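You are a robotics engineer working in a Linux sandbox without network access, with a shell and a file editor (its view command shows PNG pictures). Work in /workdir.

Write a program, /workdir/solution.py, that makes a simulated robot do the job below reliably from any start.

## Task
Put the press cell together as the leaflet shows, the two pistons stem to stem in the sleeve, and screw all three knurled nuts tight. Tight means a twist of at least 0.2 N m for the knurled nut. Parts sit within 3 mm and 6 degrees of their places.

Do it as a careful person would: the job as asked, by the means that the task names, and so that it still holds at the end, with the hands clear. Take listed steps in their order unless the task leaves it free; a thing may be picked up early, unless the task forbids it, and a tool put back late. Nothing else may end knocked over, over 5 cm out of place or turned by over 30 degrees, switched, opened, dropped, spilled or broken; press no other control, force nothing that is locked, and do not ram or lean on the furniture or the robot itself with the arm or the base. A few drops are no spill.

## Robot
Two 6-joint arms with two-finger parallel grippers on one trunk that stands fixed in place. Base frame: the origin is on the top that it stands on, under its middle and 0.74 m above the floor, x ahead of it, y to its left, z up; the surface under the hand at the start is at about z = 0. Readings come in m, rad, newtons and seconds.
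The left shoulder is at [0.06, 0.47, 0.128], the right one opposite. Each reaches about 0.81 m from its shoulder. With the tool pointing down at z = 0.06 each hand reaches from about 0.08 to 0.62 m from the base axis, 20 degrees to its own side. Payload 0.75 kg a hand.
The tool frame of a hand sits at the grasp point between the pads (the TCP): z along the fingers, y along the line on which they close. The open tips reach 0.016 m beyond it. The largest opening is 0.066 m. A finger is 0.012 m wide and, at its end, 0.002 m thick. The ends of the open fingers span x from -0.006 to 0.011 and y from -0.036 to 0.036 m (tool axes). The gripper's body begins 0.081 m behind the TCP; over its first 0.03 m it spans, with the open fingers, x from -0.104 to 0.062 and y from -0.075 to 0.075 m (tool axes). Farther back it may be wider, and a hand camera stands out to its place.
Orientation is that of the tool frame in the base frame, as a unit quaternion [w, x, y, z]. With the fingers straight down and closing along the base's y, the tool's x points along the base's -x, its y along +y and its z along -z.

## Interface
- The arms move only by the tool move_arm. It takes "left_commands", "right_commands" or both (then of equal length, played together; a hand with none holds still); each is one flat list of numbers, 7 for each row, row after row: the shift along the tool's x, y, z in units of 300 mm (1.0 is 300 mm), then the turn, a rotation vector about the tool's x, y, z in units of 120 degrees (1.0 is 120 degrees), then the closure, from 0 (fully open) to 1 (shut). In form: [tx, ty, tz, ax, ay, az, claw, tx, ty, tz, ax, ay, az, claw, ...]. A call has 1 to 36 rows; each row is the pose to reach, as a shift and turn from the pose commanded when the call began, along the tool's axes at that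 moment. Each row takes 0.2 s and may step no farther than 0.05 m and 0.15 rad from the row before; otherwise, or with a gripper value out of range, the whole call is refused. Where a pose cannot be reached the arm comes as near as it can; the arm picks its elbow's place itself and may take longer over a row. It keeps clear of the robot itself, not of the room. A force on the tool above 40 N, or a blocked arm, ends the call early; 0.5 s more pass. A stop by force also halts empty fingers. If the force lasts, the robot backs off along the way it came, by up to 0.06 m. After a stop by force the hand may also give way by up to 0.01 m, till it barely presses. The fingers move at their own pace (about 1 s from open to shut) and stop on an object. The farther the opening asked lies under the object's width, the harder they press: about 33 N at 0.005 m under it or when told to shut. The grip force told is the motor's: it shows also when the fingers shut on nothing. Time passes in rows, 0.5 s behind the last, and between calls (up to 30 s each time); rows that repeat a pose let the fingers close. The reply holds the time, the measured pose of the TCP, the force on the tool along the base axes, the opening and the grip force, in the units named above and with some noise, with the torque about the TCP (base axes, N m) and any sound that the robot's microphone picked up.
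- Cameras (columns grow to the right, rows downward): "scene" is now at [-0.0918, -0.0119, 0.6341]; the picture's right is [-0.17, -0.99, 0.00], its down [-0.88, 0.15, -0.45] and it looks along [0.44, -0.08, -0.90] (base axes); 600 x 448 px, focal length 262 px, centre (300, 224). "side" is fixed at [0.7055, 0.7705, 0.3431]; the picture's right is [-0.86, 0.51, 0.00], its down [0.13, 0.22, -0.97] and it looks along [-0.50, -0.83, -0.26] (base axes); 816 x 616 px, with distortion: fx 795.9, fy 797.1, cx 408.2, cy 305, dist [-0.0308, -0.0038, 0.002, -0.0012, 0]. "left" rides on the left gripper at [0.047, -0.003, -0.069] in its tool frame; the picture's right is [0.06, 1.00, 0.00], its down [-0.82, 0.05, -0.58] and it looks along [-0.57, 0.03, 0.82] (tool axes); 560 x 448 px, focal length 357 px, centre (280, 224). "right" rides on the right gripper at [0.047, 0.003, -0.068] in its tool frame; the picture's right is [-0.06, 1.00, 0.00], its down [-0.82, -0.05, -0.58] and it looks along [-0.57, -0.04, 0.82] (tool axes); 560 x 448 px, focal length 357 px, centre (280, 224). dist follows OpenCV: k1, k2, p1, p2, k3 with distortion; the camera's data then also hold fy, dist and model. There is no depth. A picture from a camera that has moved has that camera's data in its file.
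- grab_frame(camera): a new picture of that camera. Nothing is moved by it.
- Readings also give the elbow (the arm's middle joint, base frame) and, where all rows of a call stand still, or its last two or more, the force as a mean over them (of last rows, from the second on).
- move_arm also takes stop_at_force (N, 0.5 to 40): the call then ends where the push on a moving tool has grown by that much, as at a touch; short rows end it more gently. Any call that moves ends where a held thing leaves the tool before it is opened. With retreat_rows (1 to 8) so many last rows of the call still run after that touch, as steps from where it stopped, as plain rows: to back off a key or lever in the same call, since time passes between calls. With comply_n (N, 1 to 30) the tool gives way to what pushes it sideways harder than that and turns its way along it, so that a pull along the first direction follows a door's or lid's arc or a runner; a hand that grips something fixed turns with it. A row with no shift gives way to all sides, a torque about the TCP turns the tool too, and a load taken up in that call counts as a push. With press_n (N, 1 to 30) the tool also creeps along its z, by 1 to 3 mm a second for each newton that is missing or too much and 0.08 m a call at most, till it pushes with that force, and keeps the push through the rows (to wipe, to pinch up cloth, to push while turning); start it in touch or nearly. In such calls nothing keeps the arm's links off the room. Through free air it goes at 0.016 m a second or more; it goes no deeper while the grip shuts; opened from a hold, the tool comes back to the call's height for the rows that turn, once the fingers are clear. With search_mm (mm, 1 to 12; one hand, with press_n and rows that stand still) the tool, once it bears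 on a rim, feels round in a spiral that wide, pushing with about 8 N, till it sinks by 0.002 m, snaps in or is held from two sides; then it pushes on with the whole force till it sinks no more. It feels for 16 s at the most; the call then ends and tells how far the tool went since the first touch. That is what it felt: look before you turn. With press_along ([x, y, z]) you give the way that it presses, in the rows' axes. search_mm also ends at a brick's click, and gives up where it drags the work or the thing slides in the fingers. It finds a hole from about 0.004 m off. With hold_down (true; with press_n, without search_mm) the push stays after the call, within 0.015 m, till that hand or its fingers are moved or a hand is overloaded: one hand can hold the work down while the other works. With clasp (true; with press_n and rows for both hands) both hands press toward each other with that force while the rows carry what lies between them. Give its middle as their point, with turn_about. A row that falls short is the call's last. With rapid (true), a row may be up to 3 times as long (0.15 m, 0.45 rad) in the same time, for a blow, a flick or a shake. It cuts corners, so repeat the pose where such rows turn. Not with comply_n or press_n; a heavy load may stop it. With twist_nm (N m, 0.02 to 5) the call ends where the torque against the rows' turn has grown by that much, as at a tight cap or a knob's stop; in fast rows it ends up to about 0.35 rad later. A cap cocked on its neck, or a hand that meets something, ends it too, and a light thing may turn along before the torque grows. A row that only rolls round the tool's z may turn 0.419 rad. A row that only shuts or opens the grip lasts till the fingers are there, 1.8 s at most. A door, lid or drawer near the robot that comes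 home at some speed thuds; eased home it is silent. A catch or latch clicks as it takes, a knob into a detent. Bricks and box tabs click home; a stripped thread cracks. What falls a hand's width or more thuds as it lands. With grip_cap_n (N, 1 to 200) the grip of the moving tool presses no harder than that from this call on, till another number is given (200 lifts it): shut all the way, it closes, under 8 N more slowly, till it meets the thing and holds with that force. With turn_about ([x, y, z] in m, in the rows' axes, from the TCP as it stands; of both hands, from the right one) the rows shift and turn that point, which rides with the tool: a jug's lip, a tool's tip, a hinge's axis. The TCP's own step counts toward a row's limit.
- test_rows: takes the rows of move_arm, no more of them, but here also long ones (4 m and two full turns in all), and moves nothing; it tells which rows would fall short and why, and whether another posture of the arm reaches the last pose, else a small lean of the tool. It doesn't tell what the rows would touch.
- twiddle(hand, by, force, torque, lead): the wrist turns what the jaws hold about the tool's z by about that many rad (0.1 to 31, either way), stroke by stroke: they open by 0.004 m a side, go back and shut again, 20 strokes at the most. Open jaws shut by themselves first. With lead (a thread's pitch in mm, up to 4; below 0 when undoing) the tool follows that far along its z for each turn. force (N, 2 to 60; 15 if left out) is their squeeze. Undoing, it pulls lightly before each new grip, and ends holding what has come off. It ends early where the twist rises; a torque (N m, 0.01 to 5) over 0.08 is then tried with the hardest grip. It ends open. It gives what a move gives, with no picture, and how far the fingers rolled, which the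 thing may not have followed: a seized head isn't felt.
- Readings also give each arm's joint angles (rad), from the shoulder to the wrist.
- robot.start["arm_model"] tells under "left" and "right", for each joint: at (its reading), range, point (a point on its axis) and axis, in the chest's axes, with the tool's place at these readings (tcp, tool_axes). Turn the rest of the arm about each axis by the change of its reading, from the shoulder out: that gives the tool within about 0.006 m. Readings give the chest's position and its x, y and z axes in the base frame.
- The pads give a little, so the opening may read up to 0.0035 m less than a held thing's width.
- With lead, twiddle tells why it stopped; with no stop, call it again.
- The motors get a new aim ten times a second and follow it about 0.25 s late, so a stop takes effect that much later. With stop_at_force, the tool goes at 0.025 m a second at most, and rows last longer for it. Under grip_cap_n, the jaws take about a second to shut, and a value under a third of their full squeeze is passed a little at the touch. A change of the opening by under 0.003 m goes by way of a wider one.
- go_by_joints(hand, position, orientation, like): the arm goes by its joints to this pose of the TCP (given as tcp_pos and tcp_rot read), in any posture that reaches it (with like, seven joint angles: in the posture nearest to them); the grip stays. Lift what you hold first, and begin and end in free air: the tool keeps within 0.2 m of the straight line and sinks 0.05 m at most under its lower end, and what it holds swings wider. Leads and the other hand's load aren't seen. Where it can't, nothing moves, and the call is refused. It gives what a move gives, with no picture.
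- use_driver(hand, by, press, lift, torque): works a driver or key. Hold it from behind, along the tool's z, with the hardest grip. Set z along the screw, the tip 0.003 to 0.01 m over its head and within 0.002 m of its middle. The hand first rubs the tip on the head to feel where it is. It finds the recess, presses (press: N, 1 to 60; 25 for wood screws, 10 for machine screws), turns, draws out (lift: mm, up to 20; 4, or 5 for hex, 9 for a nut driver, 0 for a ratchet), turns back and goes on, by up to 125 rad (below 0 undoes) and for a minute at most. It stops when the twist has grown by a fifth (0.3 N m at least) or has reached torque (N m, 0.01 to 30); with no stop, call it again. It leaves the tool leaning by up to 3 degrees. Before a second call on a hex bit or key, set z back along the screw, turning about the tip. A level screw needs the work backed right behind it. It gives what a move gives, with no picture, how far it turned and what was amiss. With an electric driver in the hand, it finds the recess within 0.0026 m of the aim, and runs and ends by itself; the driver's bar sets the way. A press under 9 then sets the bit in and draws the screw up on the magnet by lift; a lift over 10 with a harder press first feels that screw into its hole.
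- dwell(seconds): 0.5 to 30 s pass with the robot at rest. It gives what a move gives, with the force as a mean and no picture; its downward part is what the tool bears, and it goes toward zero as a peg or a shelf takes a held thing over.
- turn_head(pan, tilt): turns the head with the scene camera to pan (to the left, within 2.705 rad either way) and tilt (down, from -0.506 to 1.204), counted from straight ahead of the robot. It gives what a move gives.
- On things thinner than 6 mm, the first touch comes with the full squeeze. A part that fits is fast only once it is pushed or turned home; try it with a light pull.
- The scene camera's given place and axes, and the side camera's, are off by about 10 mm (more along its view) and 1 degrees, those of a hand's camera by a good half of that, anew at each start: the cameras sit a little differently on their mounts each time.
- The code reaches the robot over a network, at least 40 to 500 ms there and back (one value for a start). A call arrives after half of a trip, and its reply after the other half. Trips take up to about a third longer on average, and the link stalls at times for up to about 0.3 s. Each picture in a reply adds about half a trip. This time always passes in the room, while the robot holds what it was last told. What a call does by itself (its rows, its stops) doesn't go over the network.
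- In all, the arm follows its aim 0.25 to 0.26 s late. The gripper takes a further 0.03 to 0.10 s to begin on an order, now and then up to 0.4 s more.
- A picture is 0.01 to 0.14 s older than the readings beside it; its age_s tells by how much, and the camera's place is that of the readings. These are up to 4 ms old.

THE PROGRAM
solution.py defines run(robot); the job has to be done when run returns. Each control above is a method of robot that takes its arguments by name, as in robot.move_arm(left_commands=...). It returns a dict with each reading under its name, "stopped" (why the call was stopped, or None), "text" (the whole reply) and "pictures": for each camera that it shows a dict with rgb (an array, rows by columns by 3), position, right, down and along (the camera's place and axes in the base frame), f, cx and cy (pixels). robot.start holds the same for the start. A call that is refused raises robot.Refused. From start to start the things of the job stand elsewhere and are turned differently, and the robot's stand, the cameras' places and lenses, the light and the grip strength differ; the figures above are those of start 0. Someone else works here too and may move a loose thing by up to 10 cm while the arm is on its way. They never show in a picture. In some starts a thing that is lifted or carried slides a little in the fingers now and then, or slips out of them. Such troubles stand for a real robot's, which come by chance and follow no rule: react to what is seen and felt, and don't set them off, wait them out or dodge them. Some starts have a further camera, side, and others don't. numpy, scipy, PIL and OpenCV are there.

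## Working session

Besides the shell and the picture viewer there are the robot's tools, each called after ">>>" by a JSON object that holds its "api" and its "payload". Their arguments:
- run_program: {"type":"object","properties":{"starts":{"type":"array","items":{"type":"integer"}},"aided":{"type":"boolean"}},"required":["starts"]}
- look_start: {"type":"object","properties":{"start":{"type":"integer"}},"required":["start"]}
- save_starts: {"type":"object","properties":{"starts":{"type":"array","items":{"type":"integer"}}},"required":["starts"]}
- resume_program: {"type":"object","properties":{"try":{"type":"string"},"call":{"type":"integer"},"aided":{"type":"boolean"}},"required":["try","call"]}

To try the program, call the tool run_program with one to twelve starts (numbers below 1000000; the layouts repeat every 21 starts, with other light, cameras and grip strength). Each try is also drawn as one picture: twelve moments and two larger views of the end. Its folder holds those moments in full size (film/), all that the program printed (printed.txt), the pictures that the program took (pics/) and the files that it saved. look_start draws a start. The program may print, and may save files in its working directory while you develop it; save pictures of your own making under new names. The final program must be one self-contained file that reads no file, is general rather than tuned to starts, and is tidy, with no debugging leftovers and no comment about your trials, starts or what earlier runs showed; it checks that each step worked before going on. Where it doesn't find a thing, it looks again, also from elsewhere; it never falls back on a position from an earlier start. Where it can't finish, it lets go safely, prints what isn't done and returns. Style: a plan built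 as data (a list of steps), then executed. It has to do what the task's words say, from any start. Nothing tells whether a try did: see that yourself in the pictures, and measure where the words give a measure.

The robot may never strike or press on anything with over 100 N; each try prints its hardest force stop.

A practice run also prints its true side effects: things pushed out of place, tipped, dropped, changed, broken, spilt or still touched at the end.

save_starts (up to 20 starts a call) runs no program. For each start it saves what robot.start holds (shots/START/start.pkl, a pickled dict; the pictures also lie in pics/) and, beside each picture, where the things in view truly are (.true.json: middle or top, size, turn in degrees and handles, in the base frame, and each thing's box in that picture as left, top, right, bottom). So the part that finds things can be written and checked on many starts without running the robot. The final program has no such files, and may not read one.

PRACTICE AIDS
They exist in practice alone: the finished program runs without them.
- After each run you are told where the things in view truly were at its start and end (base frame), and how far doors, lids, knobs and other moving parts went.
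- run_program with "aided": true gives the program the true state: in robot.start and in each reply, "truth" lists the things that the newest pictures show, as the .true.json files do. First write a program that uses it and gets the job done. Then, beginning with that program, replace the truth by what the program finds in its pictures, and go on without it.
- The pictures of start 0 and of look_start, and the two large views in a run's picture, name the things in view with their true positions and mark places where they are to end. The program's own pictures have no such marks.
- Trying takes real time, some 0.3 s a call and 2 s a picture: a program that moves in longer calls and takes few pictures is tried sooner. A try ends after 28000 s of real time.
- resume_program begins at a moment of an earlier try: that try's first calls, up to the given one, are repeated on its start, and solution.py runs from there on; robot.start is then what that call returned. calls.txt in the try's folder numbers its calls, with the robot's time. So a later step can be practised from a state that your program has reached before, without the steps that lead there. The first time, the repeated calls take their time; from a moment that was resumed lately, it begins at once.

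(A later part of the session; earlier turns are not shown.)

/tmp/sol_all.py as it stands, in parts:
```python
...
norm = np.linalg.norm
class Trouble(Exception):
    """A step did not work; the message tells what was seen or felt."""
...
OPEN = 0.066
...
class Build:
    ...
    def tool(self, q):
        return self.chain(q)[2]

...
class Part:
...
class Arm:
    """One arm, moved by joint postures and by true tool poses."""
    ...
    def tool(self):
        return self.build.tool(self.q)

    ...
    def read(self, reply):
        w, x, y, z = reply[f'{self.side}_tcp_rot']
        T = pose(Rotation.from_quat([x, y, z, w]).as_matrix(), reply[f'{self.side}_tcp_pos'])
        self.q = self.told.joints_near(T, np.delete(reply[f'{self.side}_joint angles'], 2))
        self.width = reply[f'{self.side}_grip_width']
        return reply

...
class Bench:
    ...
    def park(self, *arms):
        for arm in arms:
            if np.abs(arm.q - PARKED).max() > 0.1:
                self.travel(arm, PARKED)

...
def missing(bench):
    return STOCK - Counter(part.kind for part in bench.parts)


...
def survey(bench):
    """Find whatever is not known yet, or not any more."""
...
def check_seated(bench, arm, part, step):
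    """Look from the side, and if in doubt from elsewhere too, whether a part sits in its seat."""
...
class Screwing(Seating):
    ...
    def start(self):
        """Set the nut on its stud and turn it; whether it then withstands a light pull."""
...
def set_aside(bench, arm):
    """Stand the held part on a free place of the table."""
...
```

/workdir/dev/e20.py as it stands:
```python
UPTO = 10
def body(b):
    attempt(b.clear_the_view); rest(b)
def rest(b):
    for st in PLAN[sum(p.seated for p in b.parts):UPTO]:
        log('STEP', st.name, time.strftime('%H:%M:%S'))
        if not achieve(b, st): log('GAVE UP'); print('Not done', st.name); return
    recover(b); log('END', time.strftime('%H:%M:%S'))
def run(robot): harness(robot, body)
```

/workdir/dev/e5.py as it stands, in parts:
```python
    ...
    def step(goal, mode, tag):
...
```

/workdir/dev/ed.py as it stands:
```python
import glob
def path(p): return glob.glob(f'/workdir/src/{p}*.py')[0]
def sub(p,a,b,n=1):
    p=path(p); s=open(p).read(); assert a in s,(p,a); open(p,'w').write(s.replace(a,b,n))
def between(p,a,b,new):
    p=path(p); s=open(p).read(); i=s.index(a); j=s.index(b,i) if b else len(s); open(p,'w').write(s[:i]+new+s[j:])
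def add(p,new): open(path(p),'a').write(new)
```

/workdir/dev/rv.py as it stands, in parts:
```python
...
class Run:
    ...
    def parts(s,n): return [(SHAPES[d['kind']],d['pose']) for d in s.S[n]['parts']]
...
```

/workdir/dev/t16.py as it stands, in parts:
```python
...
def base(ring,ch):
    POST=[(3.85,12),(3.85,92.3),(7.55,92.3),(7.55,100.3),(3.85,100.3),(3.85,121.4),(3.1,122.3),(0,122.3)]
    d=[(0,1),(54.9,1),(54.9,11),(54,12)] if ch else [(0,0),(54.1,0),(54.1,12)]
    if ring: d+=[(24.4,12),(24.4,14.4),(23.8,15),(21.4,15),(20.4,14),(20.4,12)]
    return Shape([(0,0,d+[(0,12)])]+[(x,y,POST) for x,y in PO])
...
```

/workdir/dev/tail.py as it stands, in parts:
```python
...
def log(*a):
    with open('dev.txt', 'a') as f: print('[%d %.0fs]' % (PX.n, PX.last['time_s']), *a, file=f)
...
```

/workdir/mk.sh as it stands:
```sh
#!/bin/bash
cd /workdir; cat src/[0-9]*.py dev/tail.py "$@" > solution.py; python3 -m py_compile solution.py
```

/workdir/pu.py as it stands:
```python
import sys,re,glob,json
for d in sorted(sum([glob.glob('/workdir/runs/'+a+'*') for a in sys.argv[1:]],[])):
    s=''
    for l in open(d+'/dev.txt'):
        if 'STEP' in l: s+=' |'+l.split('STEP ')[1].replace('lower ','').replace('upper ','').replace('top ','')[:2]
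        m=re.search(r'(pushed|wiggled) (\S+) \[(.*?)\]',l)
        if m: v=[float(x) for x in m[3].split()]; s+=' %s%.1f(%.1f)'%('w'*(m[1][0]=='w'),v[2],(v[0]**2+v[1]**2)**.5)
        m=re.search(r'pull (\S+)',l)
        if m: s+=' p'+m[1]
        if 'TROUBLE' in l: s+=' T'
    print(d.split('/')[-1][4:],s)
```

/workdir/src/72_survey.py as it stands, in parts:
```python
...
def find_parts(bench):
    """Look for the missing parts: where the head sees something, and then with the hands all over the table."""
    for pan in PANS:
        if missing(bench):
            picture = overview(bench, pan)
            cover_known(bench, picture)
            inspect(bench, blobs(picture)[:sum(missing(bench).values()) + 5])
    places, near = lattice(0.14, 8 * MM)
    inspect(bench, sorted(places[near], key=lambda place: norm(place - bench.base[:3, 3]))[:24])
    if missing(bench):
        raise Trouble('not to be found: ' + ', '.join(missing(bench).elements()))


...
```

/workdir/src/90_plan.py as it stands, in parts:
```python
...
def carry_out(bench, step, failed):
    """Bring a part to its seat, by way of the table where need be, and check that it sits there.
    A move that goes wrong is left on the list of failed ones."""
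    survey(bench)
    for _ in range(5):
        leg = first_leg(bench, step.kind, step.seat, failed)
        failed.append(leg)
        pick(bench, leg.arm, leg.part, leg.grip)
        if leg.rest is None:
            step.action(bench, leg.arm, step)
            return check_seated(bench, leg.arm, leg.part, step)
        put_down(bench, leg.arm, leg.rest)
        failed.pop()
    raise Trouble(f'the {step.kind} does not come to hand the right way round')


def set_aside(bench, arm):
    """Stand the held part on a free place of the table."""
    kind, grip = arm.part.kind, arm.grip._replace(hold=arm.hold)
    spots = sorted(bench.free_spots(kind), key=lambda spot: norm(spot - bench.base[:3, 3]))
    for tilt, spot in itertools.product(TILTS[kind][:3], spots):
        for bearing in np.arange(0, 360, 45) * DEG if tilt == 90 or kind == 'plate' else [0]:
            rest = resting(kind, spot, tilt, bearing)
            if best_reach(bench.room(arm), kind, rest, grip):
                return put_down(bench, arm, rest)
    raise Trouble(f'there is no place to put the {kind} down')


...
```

```bash
cd /workdir/dev && python3 - <<'E'
from ed import *
sub('90','''            set_aside(bench, arm)
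    bench.park(*bench.arms)
''','''            set_aside(bench, arm)
    bench.park(*bench.arms)
    bench.parts = [part for part in bench.parts if not part.doubtful]
''')
E
cd ..; ./mk.sh dev/e20.py; for s in 027_start* 030_start* 031_start*; do :; done; grep -H "left the tool" runs/0[23][4-7,0-1]_*/dev.txt | grep TROUBLE | sed 's/the commanded pose is now the measured one//; s/runs.//; s/.dev.txt//' | cut -c1-190;  python3 pu.py 031 | cut -c1-260
```

```text
026_start12:[271 612s] TROUBLE the right arm was stopped: stopped in row 6 (right hand): the held thing left the tool;  ['carry_out', 'pick', 'glide', 'play']
026_start8:[280 650s] TROUBLE the right arm was stopped: stopped in row 2 (right hand): the held thing left the tool;  ['stand_back', 'park', 'travel', 'follow', 'play']
027_start0:[379 826s] TROUBLE the left arm was stopped: stopped in row 6 (left hand): the held thing left the tool;  ['carry_out', 'pick', 'glide', 'play']
027_start11:[185 421s] TROUBLE the right arm was stopped: stopped in row 22 (right hand): the held thing left the tool;  ['carry_out', 'put_down', 'bring', 'travel', 'follow', 'play']
027_start7:[216 454s] TROUBLE the right arm was stopped: stopped in row 9 (right hand): the held thing left the tool;  ['carry_out', 'insert', 'arrive', 'bring', 'travel', 'follow', 'play']
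027_start8:[295 680s] TROUBLE the right arm was stopped: stopped in row 8 (right hand): the held thing left the tool;  ['carry_out', 'put_down', 'bring', 'travel', 'follow', 'play']
027_start9:[168 422s] TROUBLE the right arm was stopped: stopped in row 6 (right hand): the held thing left the tool;  ['carry_out', 'pick', 'glide', 'play']
030_start19:[215 470s] TROUBLE the right arm was stopped in row 12 (right hand): the held thing left the tool;  ['carry_out', 'insert', 'arrive', 'bring', 'travel', 'follow', 'play', 'call']
030_start33:[171 401s] TROUBLE the left arm was stopped in row 6 (left hand): the held thing left the tool;  ['carry_out', 'pick', 'glide', 'play', 'call']
030_start33:[194 449s] TROUBLE the right arm was stopped in row 10 (right hand): the held thing left the tool;  ['carry_out', 'insert', 'arrive', 'bring', 'travel', 'follow', 'play', 'call']
030_start9:[132 320s] TROUBLE the right arm was stopped in row 1 (right hand): the held thing left the tool;  ['stand_back', 'rise', 'glide', 'play', 'call']
030_start9:[515 1164s] TROUBLE the right arm was stopped in row 9 (right hand): the held thing left the tool;  ['carry_out', 'insert', 'arrive', 'bring', 'travel', 'follow', 'play', 'call']
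031_start46:[159 332s] TROUBLE the right arm was stopped in row 6 (right hand): the held thing left the tool;  ['carry_out', 'pick', 'glide', 'play', 'call']
031_start55:[293 589s] TROUBLE the right arm was stopped in row 6 (right hand): the held thing left the tool;  ['carry_out', 'pick', 'glide', 'play', 'call']
start42  |cu -0.0(0.4) |pi -0.7(0.4) |sl 14.1(0.4) -0.4(0.2) |ja 31.1(0.9) -0.5(0.6) |pi 7.5(1.2) -0.2(0.3) |cu -1.0(1.4) |pl 9.0(0.8) 0.6(0.5) |nu 6.4(0.1) p0.6 |nu 6.4(0.6) p0.6 |nu 6.7(0.3) p1.1
start43  |cu -0.1(0.6) |pi -1.0(0.7) |sl 13.0(0.4) -0.4(0.4) |ja 30.3(1.1) -0.8(0.1) |pi 9.5(0.5) -0.8(0.8) |cu -0.8(1.8) |pl 12.6(1.0) 0.7(0.6) |nu 7.0(0.9) p1.4 |nu 6.0(1.0) p1.7 |nu 6.7(0.4) p1.5
start44  |cu 0.2(0.3) |pi -0.9(0.3) |sl 14.4(0.6) -0.2(0.9) |ja 28.8(1.1) 0.0(1.2) |pi 8.6(1.3) -0.7(0.3) |cu -0.9(0.2) |pl 13.0(0.3) 0.9(0.1) |nu 7.7(0.5) p1.3 |nu 6.7(0.4) p1.7 |nu 6.7(1.0) p1.0
start46  |cu 0.1(0.6) |pi -0.5(0.6) |sl 14.7(0.8) -0.4(0.7) |ja T 29.7(0.8) -0.6(0.8) |pi 8.5(0.5) -0.7(0.4) |cu -1.1(0.3) |pl 11.4(0.2) 0.6(0.7) |nu 6.3(0.7) p0.3 |nu 6.6(0.4) p1.3 |nu 6.8(0.5) p1.8
start47  |cu 0.3(0.6) |pi -0.9(0.1) |sl 12.6(0.5) -0.4(0.2) |ja 29.4(1.4) -0.3(0.6) |pi 9.8(0.2) -0.6(0.2) |cu -1.0(0.4) |pl 12.7(0.9) 0.6(0.5) |nu 7.0(0.6) p1.3 |nu 5.4(0.6) p1.6 |nu T 6.9(0.9) p1.3
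start50  |cu 0.0(0.4) |pi -0.6(0.8) |sl 14.3(0.9) -0.3(1.1) |ja 29.8(1.6) -0.4(0.9) |pi 9.0(1.0) -0.7(0.4) |cu 0.4(1.6) |pl T 12.2(0.4) 0.3(0.6) |nu 6.0(0.8) p0.7 |nu 6.6(0.7) p1.3 |nu 6.7(0.6) p1.2
start51  |cu 2.3(1.2) w0.3(0.8) |pi -0.8(0.5) |sl 15.4(0.6) -0.1(1.8) |ja T 30.6(0.9) -0.4(1.3) |pi 9.3(0.6) -0.2(0.4) |cu -1.0(1.0) |pl 11.7(1.2) 0.7(0.6) |nu 7.1(0.2) p0.7 |nu 5.7(1.6) p1.3 |nu 6.6(0.7) p0.9
start52  |cu 0.0(0.2) |pi -1.1(0.6) |sl 13.4(0.4) -0.8(0.3) |ja 32.5(0.5) -0.4(0.8) |pi 9.0(0.1) -0.9(0.3) |cu -1.0(0.9) |pl 13.2(1.0) 0.6(0.2) |nu 6.6(0.3) p0.9 |nu 5.8(0.9) p2.3 |nu 6.5(0.4) p1.2
start53  |cu -0.0(0.9) |pi -0.5(0.6) |sl 13.4(0.4) -0.3(0.3) |ja 30.7(1.0) -0.5(1.1) |pi 9.8(0.4) -0.6(0.7) |cu -1.0(0.2) |pl 13.6(1.1) 1.0(1.0) |nu 7.2(0.6) p2.0 |nu 8.2(0.4) p1.4 |nu 6.5(0.4) p1.2
start55  |cu T 1.0(0.3) |pi -1.8(0.8) |sl 16.1(0.4) -0.1(0.8) |ja 28.5(2.4) -0.5(0.4) |pi 7.3(0.3) -0.4(0.7) |cu -0.8(0.6) |pl 12.9(1.0) 0.6(0.2) |nu T T 6.0(0.5) p1.5 |nu T T 6.2(1.2) p1.0 |nu 6.5(0.3) p1.2
start56  |cu 0.3(0.9) |pi -0.4(1.0) |sl 13.0(0.5) 0.4(0.8) |ja 30.1(1.0) -0.8(0.2) |pi 8.3(0.4) -1.0(0.2) |cu 0.6(0.9) |pl 11.9(0.9) 1.1(0.4) |nu 6.5(0.5) p0.6 |nu 6.3(1.0) p0.1 |nu 6.6(0.4) p0.7
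start61  |cu -0.2(0.8) |pi -1.5(0.8) |sl 14.7(0.5) -0.8(0.4) |ja 29.0(0.1) -1.1(0.4) |pi 8.0(1.0) -0.4(0.5) |cu -1.2(1.4) |pl 12.9(0.4) 0.8(0.2) |nu 6.3(0.5) p0.2 |nu T 6.5(0.5) p1.0 |nu 6.9(0.1) p1.1
```

```bash
cd /workdir/dev && python3 - <<'E'
from ed import *
sub('90','''    survey(bench)
    for _ in range(5):''','''    survey(bench)
    if missing(bench)[step.kind] and failed:    # it may have fallen into its seat
        bench.parts.append(Part(step.kind, bench.base @ step.seat))
        return check_seated(bench, failed[-1].arm, bench.parts[-1], step)
    if missing(bench):
        raise Trouble('not to be found: ' + ', '.join(missing(bench).elements()))
    for _ in range(5):''')
sub('72','''    if missing(bench):
        raise Trouble('not to be found: ' + ', '.join(missing(bench).elements()))
''','')
E
cat > e21.py <<'E'
exec(open('/workdir/dev/e20.py').read())
import random
_play = Arm.play; DONE = set()
def play(self, postures, opening=None, **options):
    names = [f.name for f in traceback.extract_stack()]; k = sum(p.seated for p in PX.bench.parts)
    if 'bring' in names and 'set_aside' not in names and k not in DONE and len(postures) > 8:
        DONE.add(k); R = random.Random(int(PX.start['left_tcp_pos'][0] * 1e4) * 100 + int(PX.start['right_tcp_pos'][1] * 1e4) * 7 + k)
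        if R.random() < .5:
            cut = R.randint(2, len(postures) - 6)
            _play(self, postures[:cut]); _play(self, postures[cut:cut + 2], min(OPEN, self.width + .012)); _play(self, postures[cut + 1:cut + 2], 0.0)
            log('INJECT', self.part.kind, cut, len(postures), self.tool[:3, 3] * 1e3, 'from base %.0f' % (norm(self.tool[:2, 3] - PX.bench.base[:2, 3]) * 1e3))
            raise Trouble('x')
    return _play(self, postures, opening, **options)
Arm.play = play
print = lambda *a: log('PRINT', *a) if 'Traceback' in str(a) else None
E
cd .. && ./mk.sh dev/e21.py
```

```text
(no output)
```

>>> {"api": "run_program", "payload": {"starts": [63,64,65,66,68,69,70,75,78,79,80,81], "aided": true}}

```text
start 63: the program crashed; ended at 11 s after 6 calls; force stops 0; side effects: none; picture: runs/032_start63/film.png
truly, at the start (base frame, m): press cell base middle [0.256, -0.127, 0.062], turned 60.0 degrees; insulating cup middle [0.11, 0.005, 0.006], turned 88.0 degrees; cell piston middle [0.042, -0.23, 0.018], turned 99.0 degrees; pellet sleeve middle [-0.005, -0.292, 0.02], turned -13.0 degrees; steel jacket middle [0.304, -0.26, 0.015], turned -162.0 degrees; cell piston middle [0.385, 0.025, 0.018], turned 40.0 degrees; insulating cup middle [0.284, 0.0, 0.006], turned 117.0 degrees; three-armed top plate middle [0.147, 0.224, 0.006], turned -88.0 degrees; knurled nut middle [0.325, 0.151, 0.009], turned 78.0 degrees; knurled nut middle [0.04, 0.075, 0.009], turned 115.0 degrees; knurled nut middle [0.219, 0.363, 0.009], turned -88.0 degrees
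truly, at the end (base frame, m): press cell base middle [0.256, -0.127, 0.062], turned 60.0 degrees; insulating cup middle [0.11, 0.005, 0.006], turned 88.0 degrees; cell piston middle [0.042, -0.23, 0.018], turned 99.0 degrees; pellet sleeve middle [-0.005, -0.292, 0.02], turned -13.0 degrees; steel jacket middle [0.304, -0.26, 0.015], turned -162.0 degrees; cell piston middle [0.385, 0.025, 0.018], turned 40.0 degrees; insulating cup middle [0.284, 0.0, 0.006], turned 117.0 degrees; three-armed top plate middle [0.147, 0.224, 0.006], turned -88.0 degrees; knurled nut middle [0.325, 0.151, 0.009], turned 78.0 degrees; knurled nut middle [0.04, 0.075, 0.009], turned 115.0 degrees; knurled nut middle [0.219, 0.363, 0.009], turned -88.0 degrees
Traceback (most recent call last):
  File "solution.py", line 2134, in harness
    try: body(b)
         ~~~~^^^
  File "<string>", line 3, in body
  File "<string>", line 6, in rest
  File "solution.py", line 2124, in log
    with open('dev.txt', 'a') as f: print('[%d %.0fs]' % (PX.n, PX.last['time_s']), *a, file=f)
                                    ~~~~~^^^^^^^^^^^^^^^^^^^^^^^^^^^^^^^^^^^^^^^^^^^^^^^^^^^^^^
TypeError: <lambda>() got an unexpected keyword argument 'file'

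During handling of the above exception, another exception occurred:

Traceback (most recent call last):
  File "<string>", line 9, in run
  File "solution.py", line 2135, in harness
    except Exception: log(traceback.format_exc()); print(traceback.format_exc()[-600:])
                      ~~~^^^^^^^^^^^^^^^^^^^^^^^^
  File "solution.py", line 2124, in log
    with open('dev.txt', 'a') as f: print('[%d %.0fs]' % (PX.n, PX.last['time_s']), *a, file=f)
                                    ~~~~~^^^^^^^^^^^^^^^^^^^^^^^^^^^^^^^^^^^^^^^^^^^^^^^^^^^^^^
TypeError: <lambda>() got an unexpected keyword argument 'file'

start 64: the program crashed; ended at 10 s after 6 calls; force stops 0; side effects: none; picture: runs/032_start64/film.png
truly, at the start (base frame, m): press cell base middle [0.066, -0.228, 0.062], turned 172.0 degrees; insulating cup middle [-0.043, -0.096, 0.006], turned 26.0 degrees; cell piston middle [0.196, -0.031, 0.018], turned 10.0 degrees; pellet sleeve middle [0.058, 0.131, 0.02], turned -142.0 degrees; steel jacket middle [0.181, 0.119, 0.015], turned -87.0 degrees; cell piston middle [0.134, -0.133, 0.018], turned -109.0 degrees; insulating cup middle [0.297, -0.062, 0.006], turned -81.0 degrees; three-armed top plate middle [0.38, -0.138, 0.006], turned -154.0 degrees; knurled nut middle [0.486, -0.059, 0.009], turned 136.0 degrees; knurled nut middle [0.215, -0.163, 0.009], turned 165.0 degrees; knurled nut middle [0.364, -0.361, 0.009], turned 13.0 degrees; leaflet middle [0.384, 0.194, 0.133], turned -39.0 degrees
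truly, at the end (base frame, m): press cell base middle [0.066, -0.228, 0.062], turned 172.0 degrees; insulating cup middle [-0.043, -0.096, 0.006], turned 26.0 degrees; cell piston middle [0.196, -0.031, 0.018], turned 10.0 degrees; pellet sleeve middle [0.058, 0.131, 0.02], turned -142.0 degrees; steel jacket middle [0.181, 0.119, 0.015], turned -87.0 degrees; cell piston middle [0.134, -0.133, 0.018], turned -109.0 degrees; insulating cup middle [0.297, -0.062, 0.006], turned -81.0 degrees; three-armed top plate middle [0.38, -0.138, 0.006], turned -154.0 degrees; knurled nut middle [0.486, -0.059, 0.009], turned 136.0 degrees; knurled nut middle [0.215, -0.163, 0.009], turned 165.0 degrees; knurled nut middle [0.364, -0.361, 0.009], turned 13.0 degrees; leaflet middle [0.384, 0.194, 0.133], turned -39.0 degrees
Traceback (most recent call last):
  File "solution.py", line 2134, in harness
    try: body(b)
         ~~~~^^^
  File "<string>", line 3, in body
  File "<string>", line 6, in rest
  File "solution.py", line 2124, in log
    with open('dev.txt', 'a') as f: print('[%d %.0fs]' % (PX.n, PX.last['time_s']), *a, file=f)
                                    ~~~~~^^^^^^^^^^^^^^^^^^^^^^^^^^^^^^^^^^^^^^^^^^^^^^^^^^^^^^
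TypeError: <lambda>() got an unexpected keyword argument 'file'

During handling of the above exception, another exception occurred:

Traceback (most recent call last):
  File "<string>", line 9, in run
  File "solution.py", line 2135, in harness
    except Exception: log(traceback.format_exc()); print(traceback.format_exc()[-600:])
                      ~~~^^^^^^^^^^^^^^^^^^^^^^^^
  File "solution.py", line 2124, in log
    with open('dev.txt', 'a') as f: print('[%d %.0fs]' % (PX.n, PX.last['time_s']), *a, file=f)
                                    ~~~~~^^^^^^^^^^^^^^^^^^^^^^^^^^^^^^^^^^^^^^^^^^^^^^^^^^^^^^
TypeError: <lambda>() got an unexpected keyword argument 'file'

start 65: the program crashed; ended at 11 s after 6 calls; force stops 0; side effects: none; picture: runs/032_start65/film.png
truly, at the start (base frame, m): press cell base middle [0.162, -0.064, 0.062], turned 117.0 degrees; insulating cup middle [0.402, 0.13, 0.006], turned 133.0 degrees; cell piston middle [0.341, 0.305, 0.018], turned 127.0 degrees; pellet sleeve middle [0.451, 0.026, 0.02], turned 15.0 degrees; steel jacket middle [0.219, 0.166, 0.015], turned -112.0 degrees; cell piston middle [0.391, -0.413, 0.018], turned 152.0 degrees; insulating cup middle [0.236, -0.251, 0.006], turned -127.0 degrees; three-armed top plate middle [0.349, -0.544, 0.006], turned 176.0 degrees; knurled nut middle [0.343, -0.149, 0.009], turned 118.0 degrees; knurled nut middle [0.199, -0.412, 0.009], turned 124.0 degrees; knurled nut middle [0.41, -0.309, 0.009], turned 46.0 degrees; leaflet middle [0.606, -0.158, 0.133], turned -86.0 degrees
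truly, at the end (base frame, m): press cell base middle [0.162, -0.064, 0.062], turned 117.0 degrees; insulating cup middle [0.402, 0.13, 0.006], turned 133.0 degrees; cell piston middle [0.341, 0.305, 0.018], turned 127.0 degrees; pellet sleeve middle [0.451, 0.026, 0.02], turned 15.0 degrees; steel jacket middle [0.219, 0.166, 0.015], turned -112.0 degrees; cell piston middle [0.391, -0.413, 0.018], turned 152.0 degrees; insulating cup middle [0.236, -0.251, 0.006], turned -127.0 degrees; three-armed top plate middle [0.349, -0.544, 0.006], turned 176.0 degrees; knurled nut middle [0.343, -0.149, 0.009], turned 118.0 degrees; knurled nut middle [0.199, -0.412, 0.009], turned 124.0 degrees; knurled nut middle [0.41, -0.309, 0.009], turned 46.0 degrees
Traceback (most recent call last):
  File "solution.py", line 2134, in harness
    try: body(b)
         ~~~~^^^
  File "<string>", line 3, in body
  File "<string>", line 6, in rest
  File "solution.py", line 2124, in log
    with open('dev.txt', 'a') as f: print('[%d %.0fs]' % (PX.n, PX.last['time_s']), *a, file=f)
                                    ~~~~~^^^^^^^^^^^^^^^^^^^^^^^^^^^^^^^^^^^^^^^^^^^^^^^^^^^^^^
TypeError: <lambda>() got an unexpected keyword argument 'file'

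During handling of the above exception, another exception occurred:

Traceback (most recent call last):
  File "<string>", line 9, in run
  File "solution.py", line 2135, in harness
    except Exception: log(traceback.format_exc()); print(traceback.format_exc()[-600:])
                      ~~~^^^^^^^^^^^^^^^^^^^^^^^^
  File "solution.py", line 2124, in log
    with open('dev.txt', 'a') as f: print('[%d %.0fs]' % (PX.n, PX.last['time_s']), *a, file=f)
                                    ~~~~~^^^^^^^^^^^^^^^^^^^^^^^^^^^^^^^^^^^^^^^^^^^^^^^^^^^^^^
TypeError: <lambda>() got an unexpected keyword argument 'file'

start 66: the program crashed; ended at 11 s after 6 calls; force stops 0; side effects: none; picture: runs/032_start66/film.png
truly, at the start (base frame, m): press cell base middle [0.269, -0.036, 0.062], turned -57.0 degrees; insulating cup middle [0.231, 0.08, 0.006], turned 35.0 degrees; cell piston middle [0.074, -0.061, 0.018], turned 171.0 degrees; pellet sleeve middle [0.132, 0.107, 0.02], turned -4.0 degrees; steel jacket middle [0.112, 0.269, 0.015], turned -6.0 degrees; cell piston middle [0.436, -0.277, 0.018], turned -89.0 degrees; insulating cup middle [0.346, -0.136, 0.006], turned -53.0 degrees; three-armed top plate middle [0.181, -0.255, 0.006], turned -47.0 degrees; knurled nut middle [0.284, -0.342, 0.009], turned 114.0 degrees; knurled nut middle [0.464, -0.088, 0.009], turned -31.0 degrees; knurled nut middle [0.251, -0.178, 0.009], turned -164.0 degrees; leaflet middle [0.503, 0.101, 0.133], turned -48.0 degrees
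truly, at the end (base frame, m): press cell base middle [0.269, -0.036, 0.062], turned -57.0 degrees; insulating cup middle [0.231, 0.08, 0.006], turned 35.0 degrees; cell piston middle [0.074, -0.061, 0.018], turned 171.0 degrees; pellet sleeve middle [0.132, 0.107, 0.02], turned -4.0 degrees; steel jacket middle [0.112, 0.269, 0.015], turned -6.0 degrees; cell piston middle [0.436, -0.277, 0.018], turned -89.0 degrees; insulating cup middle [0.346, -0.136, 0.006], turned -53.0 degrees; three-armed top plate middle [0.181, -0.255, 0.006], turned -47.0 degrees; knurled nut middle [0.284, -0.342, 0.009], turned 114.0 degrees; knurled nut middle [0.464, -0.088, 0.009], turned -31.0 degrees; knurled nut middle [0.251, -0.178, 0.009], turned -164.0 degrees
Traceback (most recent call last):
  File "solution.py", line 2134, in harness
    try: body(b)
         ~~~~^^^
  File "<string>", line 3, in body
  File "<string>", line 6, in rest
  File "solution.py", line 2124, in log
    with open('dev.txt', 'a') as f: print('[%d %.0fs]' % (PX.n, PX.last['time_s']), *a, file=f)
                                    ~~~~~^^^^^^^^^^^^^^^^^^^^^^^^^^^^^^^^^^^^^^^^^^^^^^^^^^^^^^
TypeError: <lambda>() got an unexpected keyword argument 'file'

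During handling of the above exception, another exception occurred:

Traceback (most recent call last):
  File "<string>", line 9, in run
  File "solution.py", line 2135, in harness
    except Exception: log(traceback.format_exc()); print(traceback.format_exc()[-600:])
                      ~~~^^^^^^^^^^^^^^^^^^^^^^^^
  File "solution.py", line 2124, in log
    with open('dev.txt', 'a') as f: print('[%d %.0fs]' % (PX.n, PX.last['time_s']), *a, file=f)
                                    ~~~~~^^^^^^^^^^^^^^^^^^^^^^^^^^^^^^^^^^^^^^^^^^^^^^^^^^^^^^
TypeError: <lambda>() got an unexpected keyword argument 'file'

start 68: the program crashed; ended at 9 s after 6 calls; force stops 0; side effects: none; picture: runs/032_start68/film.png
truly, at the start (base frame, m): press cell base middle [0.078, -0.113, 0.062], turned -110.0 degrees; insulating cup middle [0.202, -0.184, 0.006], turned 34.0 degrees; cell piston middle [0.212, -0.08, 0.018], turned -91.0 degrees; pellet sleeve middle [0.112, 0.1, 0.02], turned 145.0 degrees; steel jacket middle [0.245, 0.23, 0.015], turned 25.0 degrees; cell piston middle [0.56, -0.339, 0.018], turned -46.0 degrees; insulating cup middle [0.334, -0.25, 0.006], turned -44.0 degrees; three-armed top plate middle [0.407, -0.184, 0.006], turned 55.0 degrees; knurled nut middle [0.274, -0.425, 0.009], turned -114.0 degrees; knurled nut middle [0.447, -0.349, 0.009], turned 21.0 degrees; knurled nut middle [0.354, -0.436, 0.009], turned -129.0 degrees; leaflet middle [0.481, 0.05, 0.133], turned -55.0 degrees
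truly, at the end (base frame, m): press cell base middle [0.078, -0.113, 0.062], turned -110.0 degrees; insulating cup middle [0.202, -0.184, 0.006], turned 34.0 degrees; cell piston middle [0.212, -0.08, 0.018], turned -91.0 degrees; pellet sleeve middle [0.112, 0.1, 0.02], turned 145.0 degrees; steel jacket middle [0.245, 0.23, 0.015], turned 25.0 degrees; cell piston middle [0.56, -0.339, 0.018], turned -46.0 degrees; insulating cup middle [0.334, -0.25, 0.006], turned -44.0 degrees; three-armed top plate middle [0.407, -0.184, 0.006], turned 55.0 degrees; knurled nut middle [0.274, -0.425, 0.009], turned -114.0 degrees; knurled nut middle [0.447, -0.349, 0.009], turned 21.0 degrees; knurled nut middle [0.354, -0.436, 0.009], turned -129.0 degrees
Traceback (most recent call last):
  File "solution.py", line 2134, in harness
    try: body(b)
         ~~~~^^^
  File "<string>", line 3, in body
  File "<string>", line 6, in rest
  File "solution.py", line 2124, in log
    with open('dev.txt', 'a') as f: print('[%d %.0fs]' % (PX.n, PX.last['time_s']), *a, file=f)
                                    ~~~~~^^^^^^^^^^^^^^^^^^^^^^^^^^^^^^^^^^^^^^^^^^^^^^^^^^^^^^
TypeError: <lambda>() got an unexpected keyword argument 'file'

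During handling of the above exception, another exception occurred:

Traceback (most recent call last):
  File "<string>", line 9, in run
  File "solution.py", line 2135, in harness
    except Exception: log(traceback.format_exc()); print(traceback.format_exc()[-600:])
                      ~~~^^^^^^^^^^^^^^^^^^^^^^^^
  File "solution.py", line 2124, in log
    with open('dev.txt', 'a') as f: print('[%d %.0fs]' % (PX.n, PX.last['time_s']), *a, file=f)
                                    ~~~~~^^^^^^^^^^^^^^^^^^^^^^^^^^^^^^^^^^^^^^^^^^^^^^^^^^^^^^
TypeError: <lambda>() got an unexpected keyword argument 'file'

start 69: the program crashed; ended at 7 s after 6 calls; force stops 0; side effects: none; picture: runs/032_start69/film.png
truly, at the start (base frame, m): press cell base middle [0.236, -0.376, 0.062], turned 100.0 degrees; insulating cup middle [0.268, 0.123, 0.006], turned 23.0 degrees; cell piston middle [0.169, -0.075, 0.018], turned -55.0 degrees; pellet sleeve middle [0.16, -0.235, 0.02], turned 78.0 degrees; steel jacket middle [0.186, -0.01, 0.015], turned -157.0 degrees; cell piston middle [0.278, -0.1, 0.018], turned -31.0 degrees; insulating cup middle [0.405, -0.195, 0.006], turned -30.0 degrees; three-armed top plate middle [0.573, -0.342, 0.006], turned 22.0 degrees; knurled nut middle [0.377, -0.103, 0.009], turned 137.0 degrees; knurled nut middle [0.402, -0.42, 0.009], turned -125.0 degrees; knurled nut middle [0.361, -0.477, 0.009], turned -1.0 degrees
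truly, at the end (base frame, m): press cell base middle [0.236, -0.376, 0.062], turned 100.0 degrees; insulating cup middle [0.268, 0.123, 0.006], turned 23.0 degrees; cell piston middle [0.169, -0.075, 0.018], turned -55.0 degrees; pellet sleeve middle [0.16, -0.235, 0.02], turned 78.0 degrees; steel jacket middle [0.186, -0.01, 0.015], turned -157.0 degrees; cell piston middle [0.278, -0.1, 0.018], turned -31.0 degrees; insulating cup middle [0.405, -0.195, 0.006], turned -30.0 degrees; three-armed top plate middle [0.573, -0.342, 0.006], turned 22.0 degrees; knurled nut middle [0.377, -0.103, 0.009], turned 137.0 degrees; knurled nut middle [0.402, -0.42, 0.009], turned -125.0 degrees; knurled nut middle [0.361, -0.477, 0.009], turned -1.0 degrees
Traceback (most recent call last):
  File "solution.py", line 2134, in harness
    try: body(b)
         ~~~~^^^
  File "<string>", line 3, in body
  File "<string>", line 6, in rest
  File "solution.py", line 2124, in log
    with open('dev.txt', 'a') as f: print('[%d %.0fs]' % (PX.n, PX.last['time_s']), *a, file=f)
                                    ~~~~~^^^^^^^^^^^^^^^^^^^^^^^^^^^^^^^^^^^^^^^^^^^^^^^^^^^^^^
TypeError: <lambda>() got an unexpected keyword argument 'file'

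During handling of the above exception, another exception occurred:

Traceback (most recent call last):
  File "<string>", line 9, in run
  File "solution.py", line 2135, in harness
    except Exception: log(traceback.format_exc()); print(traceback.format_exc()[-600:])
                      ~~~^^^^^^^^^^^^^^^^^^^^^^^^
  File "solution.py", line 2124, in log
    with open('dev.txt', 'a') as f: print('[%d %.0fs]' % (PX.n, PX.last['time_s']), *a, file=f)
                                    ~~~~~^^^^^^^^^^^^^^^^^^^^^^^^^^^^^^^^^^^^^^^^^^^^^^^^^^^^^^
TypeError: <lambda>() got an unexpected keyword argument 'file'

start 70: the program crashed; ended at 9 s after 6 calls; force stops 0; side effects: none; picture: runs/032_start70/film.png
truly, at the start (base frame, m): press cell base middle [0.27, -0.044, 0.062], turned -77.0 degrees; insulating cup middle [0.171, 0.199, 0.006], turned 61.0 degrees; cell piston middle [0.116, -0.131, 0.018], turned -36.0 degrees; pellet sleeve middle [0.103, -0.03, 0.02], turned 162.0 degrees; steel jacket middle [0.124, 0.038, 0.015], turned -70.0 degrees; cell piston middle [0.437, -0.131, 0.018], turned -154.0 degrees; insulating cup middle [0.202, -0.153, 0.006], turned -49.0 degrees; three-armed top plate middle [0.19, -0.297, 0.006], turned 160.0 degrees; knurled nut middle [0.366, -0.174, 0.009], turned 55.0 degrees; knurled nut middle [0.358, -0.296, 0.009], turned -95.0 degrees; knurled nut middle [0.479, -0.327, 0.009], turned -163.0 degrees; leaflet middle [0.463, 0.057, 0.133], turned -41.0 degrees
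truly, at the end (base frame, m): press cell base middle [0.27, -0.044, 0.062], turned -77.0 degrees; insulating cup middle [0.171, 0.199, 0.006], turned 61.0 degrees; cell piston middle [0.116, -0.131, 0.018], turned -36.0 degrees; pellet sleeve middle [0.103, -0.03, 0.02], turned 162.0 degrees; steel jacket middle [0.124, 0.038, 0.015], turned -70.0 degrees; cell piston middle [0.437, -0.131, 0.018], turned -154.0 degrees; insulating cup middle [0.202, -0.153, 0.006], turned -49.0 degrees; three-armed top plate middle [0.19, -0.297, 0.006], turned 160.0 degrees; knurled nut middle [0.366, -0.174, 0.009], turned 55.0 degrees; knurled nut middle [0.358, -0.296, 0.009], turned -95.0 degrees; knurled nut middle [0.479, -0.327, 0.009], turned -163.0 degrees
Traceback (most recent call last):
  File "solution.py", line 2134, in harness
    try: body(b)
         ~~~~^^^
  File "<string>", line 3, in body
  File "<string>", line 6, in rest
  File "solution.py", line 2124, in log
    with open('dev.txt', 'a') as f: print('[%d %.0fs]' % (PX.n, PX.last['time_s']), *a, file=f)
                                    ~~~~~^^^^^^^^^^^^^^^^^^^^^^^^^^^^^^^^^^^^^^^^^^^^^^^^^^^^^^
TypeError: <lambda>() got an unexpected keyword argument 'file'

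During handling of the above exception, another exception occurred:

Traceback (most recent call last):
  File "<string>", line 9, in run
  File "solution.py", line 2135, in harness
    except Exception: log(traceback.format_exc()); print(traceback.format_exc()[-600:])
                      ~~~^^^^^^^^^^^^^^^^^^^^^^^^
  File "solution.py", line 2124, in log
    with open('dev.txt', 'a') as f: print('[%d %.0fs]' % (PX.n, PX.last['time_s']), *a, file=f)
                                    ~~~~~^^^^^^^^^^^^^^^^^^^^^^^^^^^^^^^^^^^^^^^^^^^^^^^^^^^^^^
TypeError: <lambda>() got an unexpected keyword argument 'file'

start 75: the program crashed; ended at 12 s after 6 calls; force stops 0; side effects: none; picture: runs/032_start75/film.png
truly, at the start (base frame, m): press cell base middle [0.382, 0.048, 0.062], turned -89.0 degrees; insulating cup middle [0.128, 0.001, 0.006], turned -180.0 degrees; cell piston middle [0.225, -0.063, 0.018], turned 178.0 degrees; pellet sleeve middle [0.401, -0.14, 0.02], turned 64.0 degrees; steel jacket middle [0.152, 0.058, 0.015], turned -89.0 degrees; cell piston middle [0.037, -0.323, 0.018], turned -120.0 degrees; insulating cup middle [0.233, -0.354, 0.006], turned -124.0 degrees; three-armed top plate middle [0.209, -0.596, 0.006], turned -149.0 degrees; knurled nut middle [0.299, -0.277, 0.009], turned 141.0 degrees; knurled nut middle [0.41, -0.375, 0.009], turned 178.0 degrees; knurled nut middle [0.089, -0.204, 0.009], turned 156.0 degrees; leaflet middle [0.552, -0.147, 0.133], turned -89.0 degrees
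truly, at the end (base frame, m): press cell base middle [0.382, 0.048, 0.062], turned -89.0 degrees; insulating cup middle [0.128, 0.001, 0.006], turned -180.0 degrees; cell piston middle [0.225, -0.063, 0.018], turned 178.0 degrees; pellet sleeve middle [0.401, -0.14, 0.02], turned 64.0 degrees; steel jacket middle [0.152, 0.058, 0.015], turned -89.0 degrees; cell piston middle [0.037, -0.323, 0.018], turned -120.0 degrees; insulating cup middle [0.233, -0.354, 0.006], turned -124.0 degrees; three-armed top plate middle [0.209, -0.596, 0.006], turned -149.0 degrees; knurled nut middle [0.299, -0.277, 0.009], turned 141.0 degrees; knurled nut middle [0.41, -0.375, 0.009], turned 178.0 degrees; knurled nut middle [0.089, -0.204, 0.009], turned 156.0 degrees
Traceback (most recent call last):
  File "solution.py", line 2134, in harness
    try: body(b)
         ~~~~^^^
  File "<string>", line 3, in body
  File "<string>", line 6, in rest
  File "solution.py", line 2124, in log
    with open('dev.txt', 'a') as f: print('[%d %.0fs]' % (PX.n, PX.last['time_s']), *a, file=f)
                                    ~~~~~^^^^^^^^^^^^^^^^^^^^^^^^^^^^^^^^^^^^^^^^^^^^^^^^^^^^^^
TypeError: <lambda>() got an unexpected keyword argument 'file'

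During handling of the above exception, another exception occurred:

Traceback (most recent call last):
  File "<string>", line 9, in run
  File "solution.py", line 2135, in harness
    except Exception: log(traceback.format_exc()); print(traceback.format_exc()[-600:])
                      ~~~^^^^^^^^^^^^^^^^^^^^^^^^
  File "solution.py", line 2124, in log
    with open('dev.txt', 'a') as f: print('[%d %.0fs]' % (PX.n, PX.last['time_s']), *a, file=f)
                                    ~~~~~^^^^^^^^^^^^^^^^^^^^^^^^^^^^^^^^^^^^^^^^^^^^^^^^^^^^^^
TypeError: <lambda>() got an unexpected keyword argument 'file'

start 78: the program crashed; ended at 10 s after 6 calls; force stops 0; side effects: none; picture: runs/032_start78/film.png
truly, at the start (base frame, m): press cell base middle [0.276, 0.013, 0.062], turned -8.0 degrees; insulating cup middle [-0.026, -0.142, 0.006], turned -2.0 degrees; cell piston middle [0.108, -0.016, 0.018], turned 140.0 degrees; pellet sleeve middle [0.048, -0.323, 0.02], turned 177.0 degrees; steel jacket middle [0.132, -0.318, 0.015], turned 71.0 degrees; cell piston middle [0.083, -0.077, 0.018], turned -93.0 degrees; insulating cup middle [0.069, 0.121, 0.006], turned 119.0 degrees; three-armed top plate middle [0.189, -0.167, 0.006], turned -127.0 degrees; knurled nut middle [0.212, 0.337, 0.009], turned -47.0 degrees; knurled nut middle [0.104, 0.229, 0.009], turned -120.0 degrees; knurled nut middle [0.046, 0.265, 0.009], turned -178.0 degrees
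truly, at the end (base frame, m): press cell base middle [0.276, 0.013, 0.062], turned -8.0 degrees; insulating cup middle [-0.026, -0.142, 0.006], turned -2.0 degrees; cell piston middle [0.108, -0.016, 0.018], turned 140.0 degrees; pellet sleeve middle [0.048, -0.323, 0.02], turned 177.0 degrees; steel jacket middle [0.132, -0.318, 0.015], turned 71.0 degrees; cell piston middle [0.083, -0.077, 0.018], turned -93.0 degrees; insulating cup middle [0.069, 0.121, 0.006], turned 119.0 degrees; three-armed top plate middle [0.189, -0.167, 0.006], turned -127.0 degrees; knurled nut middle [0.212, 0.337, 0.009], turned -47.0 degrees; knurled nut middle [0.104, 0.229, 0.009], turned -120.0 degrees; knurled nut middle [0.046, 0.265, 0.009], turned -178.0 degrees
Traceback (most recent call last):
  File "solution.py", line 2134, in harness
    try: body(b)
         ~~~~^^^
  File "<string>", line 3, in body
  File "<string>", line 6, in rest
  File "solution.py", line 2124, in log
    with open('dev.txt', 'a') as f: print('[%d %.0fs]' % (PX.n, PX.last['time_s']), *a, file=f)
                                    ~~~~~^^^^^^^^^^^^^^^^^^^^^^^^^^^^^^^^^^^^^^^^^^^^^^^^^^^^^^
TypeError: <lambda>() got an unexpected keyword argument 'file'

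During handling of the above exception, another exception occurred:

Traceback (most recent call last):
  File "<string>", line 9, in run
  File "solution.py", line 2135, in harness
    except Exception: log(traceback.format_exc()); print(traceback.format_exc()[-600:])
                      ~~~^^^^^^^^^^^^^^^^^^^^^^^^
  File "solution.py", line 2124, in log
    with open('dev.txt', 'a') as f: print('[%d %.0fs]' % (PX.n, PX.last['time_s']), *a, file=f)
                                    ~~~~~^^^^^^^^^^^^^^^^^^^^^^^^^^^^^^^^^^^^^^^^^^^^^^^^^^^^^^
TypeError: <lambda>() got an unexpected keyword argument 'file'

start 79: the program crashed; ended at 10 s after 6 calls; force stops 0; side effects: none; picture: runs/032_start79/film.png
truly, at the start (base frame, m): press cell base middle [0.2, -0.106, 0.062], turned 160.0 degrees; insulating cup middle [0.244, 0.028, 0.006], turned -71.0 degrees; cell piston middle [0.19, 0.203, 0.018], turned 31.0 degrees; pellet sleeve middle [0.161, 0.005, 0.02], turned -86.0 degrees; steel jacket middle [0.121, 0.251, 0.015], turned 163.0 degrees; cell piston middle [0.171, -0.348, 0.018], turned 109.0 degrees; insulating cup middle [0.328, -0.192, 0.006], turned -29.0 degrees; three-armed top plate middle [0.435, -0.309, 0.006], turned 52.0 degrees; knurled nut middle [0.414, -0.151, 0.009], turned -89.0 degrees; knurled nut middle [0.216, -0.316, 0.009], turned 144.0 degrees; knurled nut middle [0.549, -0.366, 0.009], turned -49.0 degrees; leaflet middle [0.46, 0.117, 0.133], turned -45.0 degrees
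truly, at the end (base frame, m): press cell base middle [0.2, -0.106, 0.062], turned 160.0 degrees; insulating cup middle [0.244, 0.028, 0.006], turned -71.0 degrees; cell piston middle [0.19, 0.203, 0.018], turned 31.0 degrees; pellet sleeve middle [0.161, 0.005, 0.02], turned -86.0 degrees; steel jacket middle [0.121, 0.251, 0.015], turned 163.0 degrees; cell piston middle [0.171, -0.348, 0.018], turned 109.0 degrees; insulating cup middle [0.328, -0.192, 0.006], turned -29.0 degrees; three-armed top plate middle [0.435, -0.309, 0.006], turned 52.0 degrees; knurled nut middle [0.414, -0.151, 0.009], turned -89.0 degrees; knurled nut middle [0.216, -0.316, 0.009], turned 144.0 degrees; knurled nut middle [0.549, -0.366, 0.009], turned -49.0 degrees
Traceback (most recent call last):
  File "solution.py", line 2134, in harness
    try: body(b)
         ~~~~^^^
  File "<string>", line 3, in body
  File "<string>", line 6, in rest
  File "solution.py", line 2124, in log
    with open('dev.txt', 'a') as f: print('[%d %.0fs]' % (PX.n, PX.last['time_s']), *a, file=f)
                                    ~~~~~^^^^^^^^^^^^^^^^^^^^^^^^^^^^^^^^^^^^^^^^^^^^^^^^^^^^^^
TypeError: <lambda>() got an unexpected keyword argument 'file'

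During handling of the above exception, another exception occurred:

Traceback (most recent call last):
  File "<string>", line 9, in run
  File "solution.py", line 2135, in harness
    except Exception: log(traceback.format_exc()); print(traceback.format_exc()[-600:])
                      ~~~^^^^^^^^^^^^^^^^^^^^^^^^
  File "solution.py", line 2124, in log
    with open('dev.txt', 'a') as f: print('[%d %.0fs]' % (PX.n, PX.last['time_s']), *a, file=f)
                                    ~~~~~^^^^^^^^^^^^^^^^^^^^^^^^^^^^^^^^^^^^^^^^^^^^^^^^^^^^^^
TypeError: <lambda>() got an unexpected keyword argument 'file'

start 80: the program crashed; ended at 7 s after 6 calls; force stops 0; side effects: none; picture: runs/032_start80/film.png
truly, at the start (base frame, m): press cell base middle [0.096, -0.139, 0.062], turned 89.0 degrees; insulating cup middle [0.145, -0.357, 0.006], turned 114.0 degrees; cell piston middle [0.121, -0.265, 0.018], turned -59.0 degrees; pellet sleeve middle [-0.023, -0.252, 0.02], turned 79.0 degrees; steel jacket middle [0.259, -0.189, 0.015], turned -129.0 degrees; cell piston middle [0.175, 0.159, 0.018], turned -151.0 degrees; insulating cup middle [0.302, -0.113, 0.006], turned 108.0 degrees; three-armed top plate middle [0.328, 0.148, 0.006], turned 168.0 degrees; knurled nut middle [0.16, 0.282, 0.009], turned 179.0 degrees; knurled nut middle [0.193, -0.074, 0.009], turned -165.0 degrees; knurled nut middle [0.38, -0.063, 0.009], turned -16.0 degrees
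truly, at the end (base frame, m): press cell base middle [0.096, -0.139, 0.062], turned 89.0 degrees; insulating cup middle [0.145, -0.357, 0.006], turned 114.0 degrees; cell piston middle [0.121, -0.265, 0.018], turned -59.0 degrees; pellet sleeve middle [-0.023, -0.252, 0.02], turned 79.0 degrees; steel jacket middle [0.259, -0.189, 0.015], turned -129.0 degrees; cell piston middle [0.175, 0.159, 0.018], turned -151.0 degrees; insulating cup middle [0.302, -0.113, 0.006], turned 108.0 degrees; three-armed top plate middle [0.328, 0.148, 0.006], turned 168.0 degrees; knurled nut middle [0.16, 0.282, 0.009], turned 179.0 degrees; knurled nut middle [0.193, -0.074, 0.009], turned -165.0 degrees; knurled nut middle [0.38, -0.063, 0.009], turned -16.0 degrees
Traceback (most recent call last):
  File "solution.py", line 2134, in harness
    try: body(b)
         ~~~~^^^
  File "<string>", line 3, in body
  File "<string>", line 6, in rest
  File "solution.py", line 2124, in log
    with open('dev.txt', 'a') as f: print('[%d %.0fs]' % (PX.n, PX.last['time_s']), *a, file=f)
                                    ~~~~~^^^^^^^^^^^^^^^^^^^^^^^^^^^^^^^^^^^^^^^^^^^^^^^^^^^^^^
TypeError: <lambda>() got an unexpected keyword argument 'file'

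During handling of the above exception, another exception occurred:

Traceback (most recent call last):
  File "<string>", line 9, in run
  File "solution.py", line 2135, in harness
    except Exception: log(traceback.format_exc()); print(traceback.format_exc()[-600:])
                      ~~~^^^^^^^^^^^^^^^^^^^^^^^^
  File "solution.py", line 2124, in log
    with open('dev.txt', 'a') as f: print('[%d %.0fs]' % (PX.n, PX.last['time_s']), *a, file=f)
                                    ~~~~~^^^^^^^^^^^^^^^^^^^^^^^^^^^^^^^^^^^^^^^^^^^^^^^^^^^^^^
TypeError: <lambda>() got an unexpected keyword argument 'file'

start 81: the program crashed; ended at 10 s after 6 calls; force stops 0; side effects: none; picture: runs/032_start81/film.png
truly, at the start (base frame, m): press cell base middle [0.088, -0.093, 0.062], turned 150.0 degrees; insulating cup middle [0.33, -0.103, 0.006], turned -47.0 degrees; cell piston middle [0.303, -0.031, 0.018], turned -49.0 degrees; pellet sleeve middle [0.098, 0.066, 0.02], turned -136.0 degrees; steel jacket middle [0.217, 0.045, 0.015], turned 149.0 degrees; cell piston middle [0.356, -0.466, 0.018], turned 156.0 degrees; insulating cup middle [0.152, -0.195, 0.006], turned -33.0 degrees; three-armed top plate middle [0.608, -0.27, 0.006], turned -145.0 degrees; knurled nut middle [0.199, -0.042, 0.009], turned 105.0 degrees; knurled nut middle [0.428, -0.239, 0.009], turned 90.0 degrees; knurled nut middle [0.357, -0.196, 0.009], turned -132.0 degrees; leaflet middle [0.427, 0.118, 0.133], turned -39.0 degrees
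truly, at the end (base frame, m): press cell base middle [0.088, -0.093, 0.062], turned 150.0 degrees; insulating cup middle [0.33, -0.103, 0.006], turned -47.0 degrees; cell piston middle [0.303, -0.031, 0.018], turned -49.0 degrees; pellet sleeve middle [0.098, 0.066, 0.02], turned -136.0 degrees; steel jacket middle [0.217, 0.045, 0.015], turned 149.0 degrees; cell piston middle [0.356, -0.466, 0.018], turned 156.0 degrees; insulating cup middle [0.152, -0.195, 0.006], turned -33.0 degrees; three-armed top plate middle [0.608, -0.27, 0.006], turned -145.0 degrees; knurled nut middle [0.199, -0.042, 0.009], turned 105.0 degrees; knurled nut middle [0.428, -0.239, 0.009], turned 90.0 degrees; knurled nut middle [0.357, -0.196, 0.009], turned -132.0 degrees; leaflet middle [0.427, 0.118, 0.133], turned -39.0 degrees
Traceback (most recent call last):
  File "solution.py", line 2134, in harness
    try: body(b)
         ~~~~^^^
  File "<string>", line 3, in body
  File "<string>", line 6, in rest
  File "solution.py", line 2124, in log
    with open('dev.txt', 'a') as f: print('[%d %.0fs]' % (PX.n, PX.last['time_s']), *a, file=f)
                                    ~~~~~^^^^^^^^^^^^^^^^^^^^^^^^^^^^^^^^^^^^^^^^^^^^^^^^^^^^^^
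TypeError: <lambda>() got an unexpected keyword argument 'file'

During handling of the above exception, another exception occurred:

Traceback (most recent call last):
  File "<string>", line 9, in run
  File "solution.py", line 2135, in harness
    except Exception: log(traceback.format_exc()); print(traceback.format_exc()[-600:])
                      ~~~^^^^^^^^^^^^^^^^^^^^^^^^
  File "solution.py", line 2124, in log
    with open('dev.txt', 'a') as f: print('[%d %.0fs]' % (PX.n, PX.last['time_s']), *a, file=f)
                                    ~~~~~^^^^^^^^^^^^^^^^^^^^^^^^^^^^^^^^^^^^^^^^^^^^^^^^^^^^^^
TypeError: <lambda>() got an unexpected keyword argument 'file'
```

```bash
cd /workdir && rm -rf runs/032_* && sed -i '/^print = lambda/d; 1d' dev/e21.py && cat dev/e20.py dev/e21.py > /tmp/e && mv /tmp/e dev/e21.py && cat >> dev/e21.py <<'E'
import builtins
def print(*a, **k):
    if k or 'Not done' in str(a) or 'Error' in str(a): builtins.print(*a, **k)
E
./mk.sh dev/e21.py && tail -28 solution.py | cut -c1-150
```

```text
    try: body(b)
    except Exception: log(traceback.format_exc()); print(traceback.format_exc()[-600:])
    PX.states[PX.n] = dump(b); pickle.dump(PX.states, open('states.pkl', 'wb'))
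UPTO = 10
def body(b):
    attempt(b.clear_the_view); rest(b)
def rest(b):
    for st in PLAN[sum(p.seated for p in b.parts):UPTO]:
        log('STEP', st.name, time.strftime('%H:%M:%S'))
        if not achieve(b, st): log('GAVE UP'); print('Not done', st.name); return
    recover(b); log('END', time.strftime('%H:%M:%S'))
def run(robot): harness(robot, body)
import random
_play = Arm.play; DONE = set()
def play(self, postures, opening=None, **options):
    names = [f.name for f in traceback.extract_stack()]; k = sum(p.seated for p in PX.bench.parts)
    if 'bring' in names and 'set_aside' not in names and k not in DONE and len(postures) > 8:
        DONE.add(k); R = random.Random(int(PX.start['left_tcp_pos'][0] * 1e4) * 100 + int(PX.start['right_tcp_pos'][1] * 1e4) * 7 + k)
        if R.random() < .5:
            cut = R.randint(2, len(postures) - 6)
            _play(self, postures[:cut]); _play(self, postures[cut:cut + 2], min(OPEN, self.width + .012)); _play(self, postures[cut + 1:cut + 2], 0.0)
            log('INJECT', self.part.kind, cut, len(postures), self.tool[:3, 3] * 1e3, 'from base %.0f' % (norm(self.tool[:2, 3] - PX.bench.base[:2, 3]
            raise Trouble('x')
    return _play(self, postures, opening, **options)
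Arm.play = play
import builtins
def print(*a, **k):
    if k or 'Not done' in str(a) or 'Error' in str(a): builtins.print(*a, **k)
```

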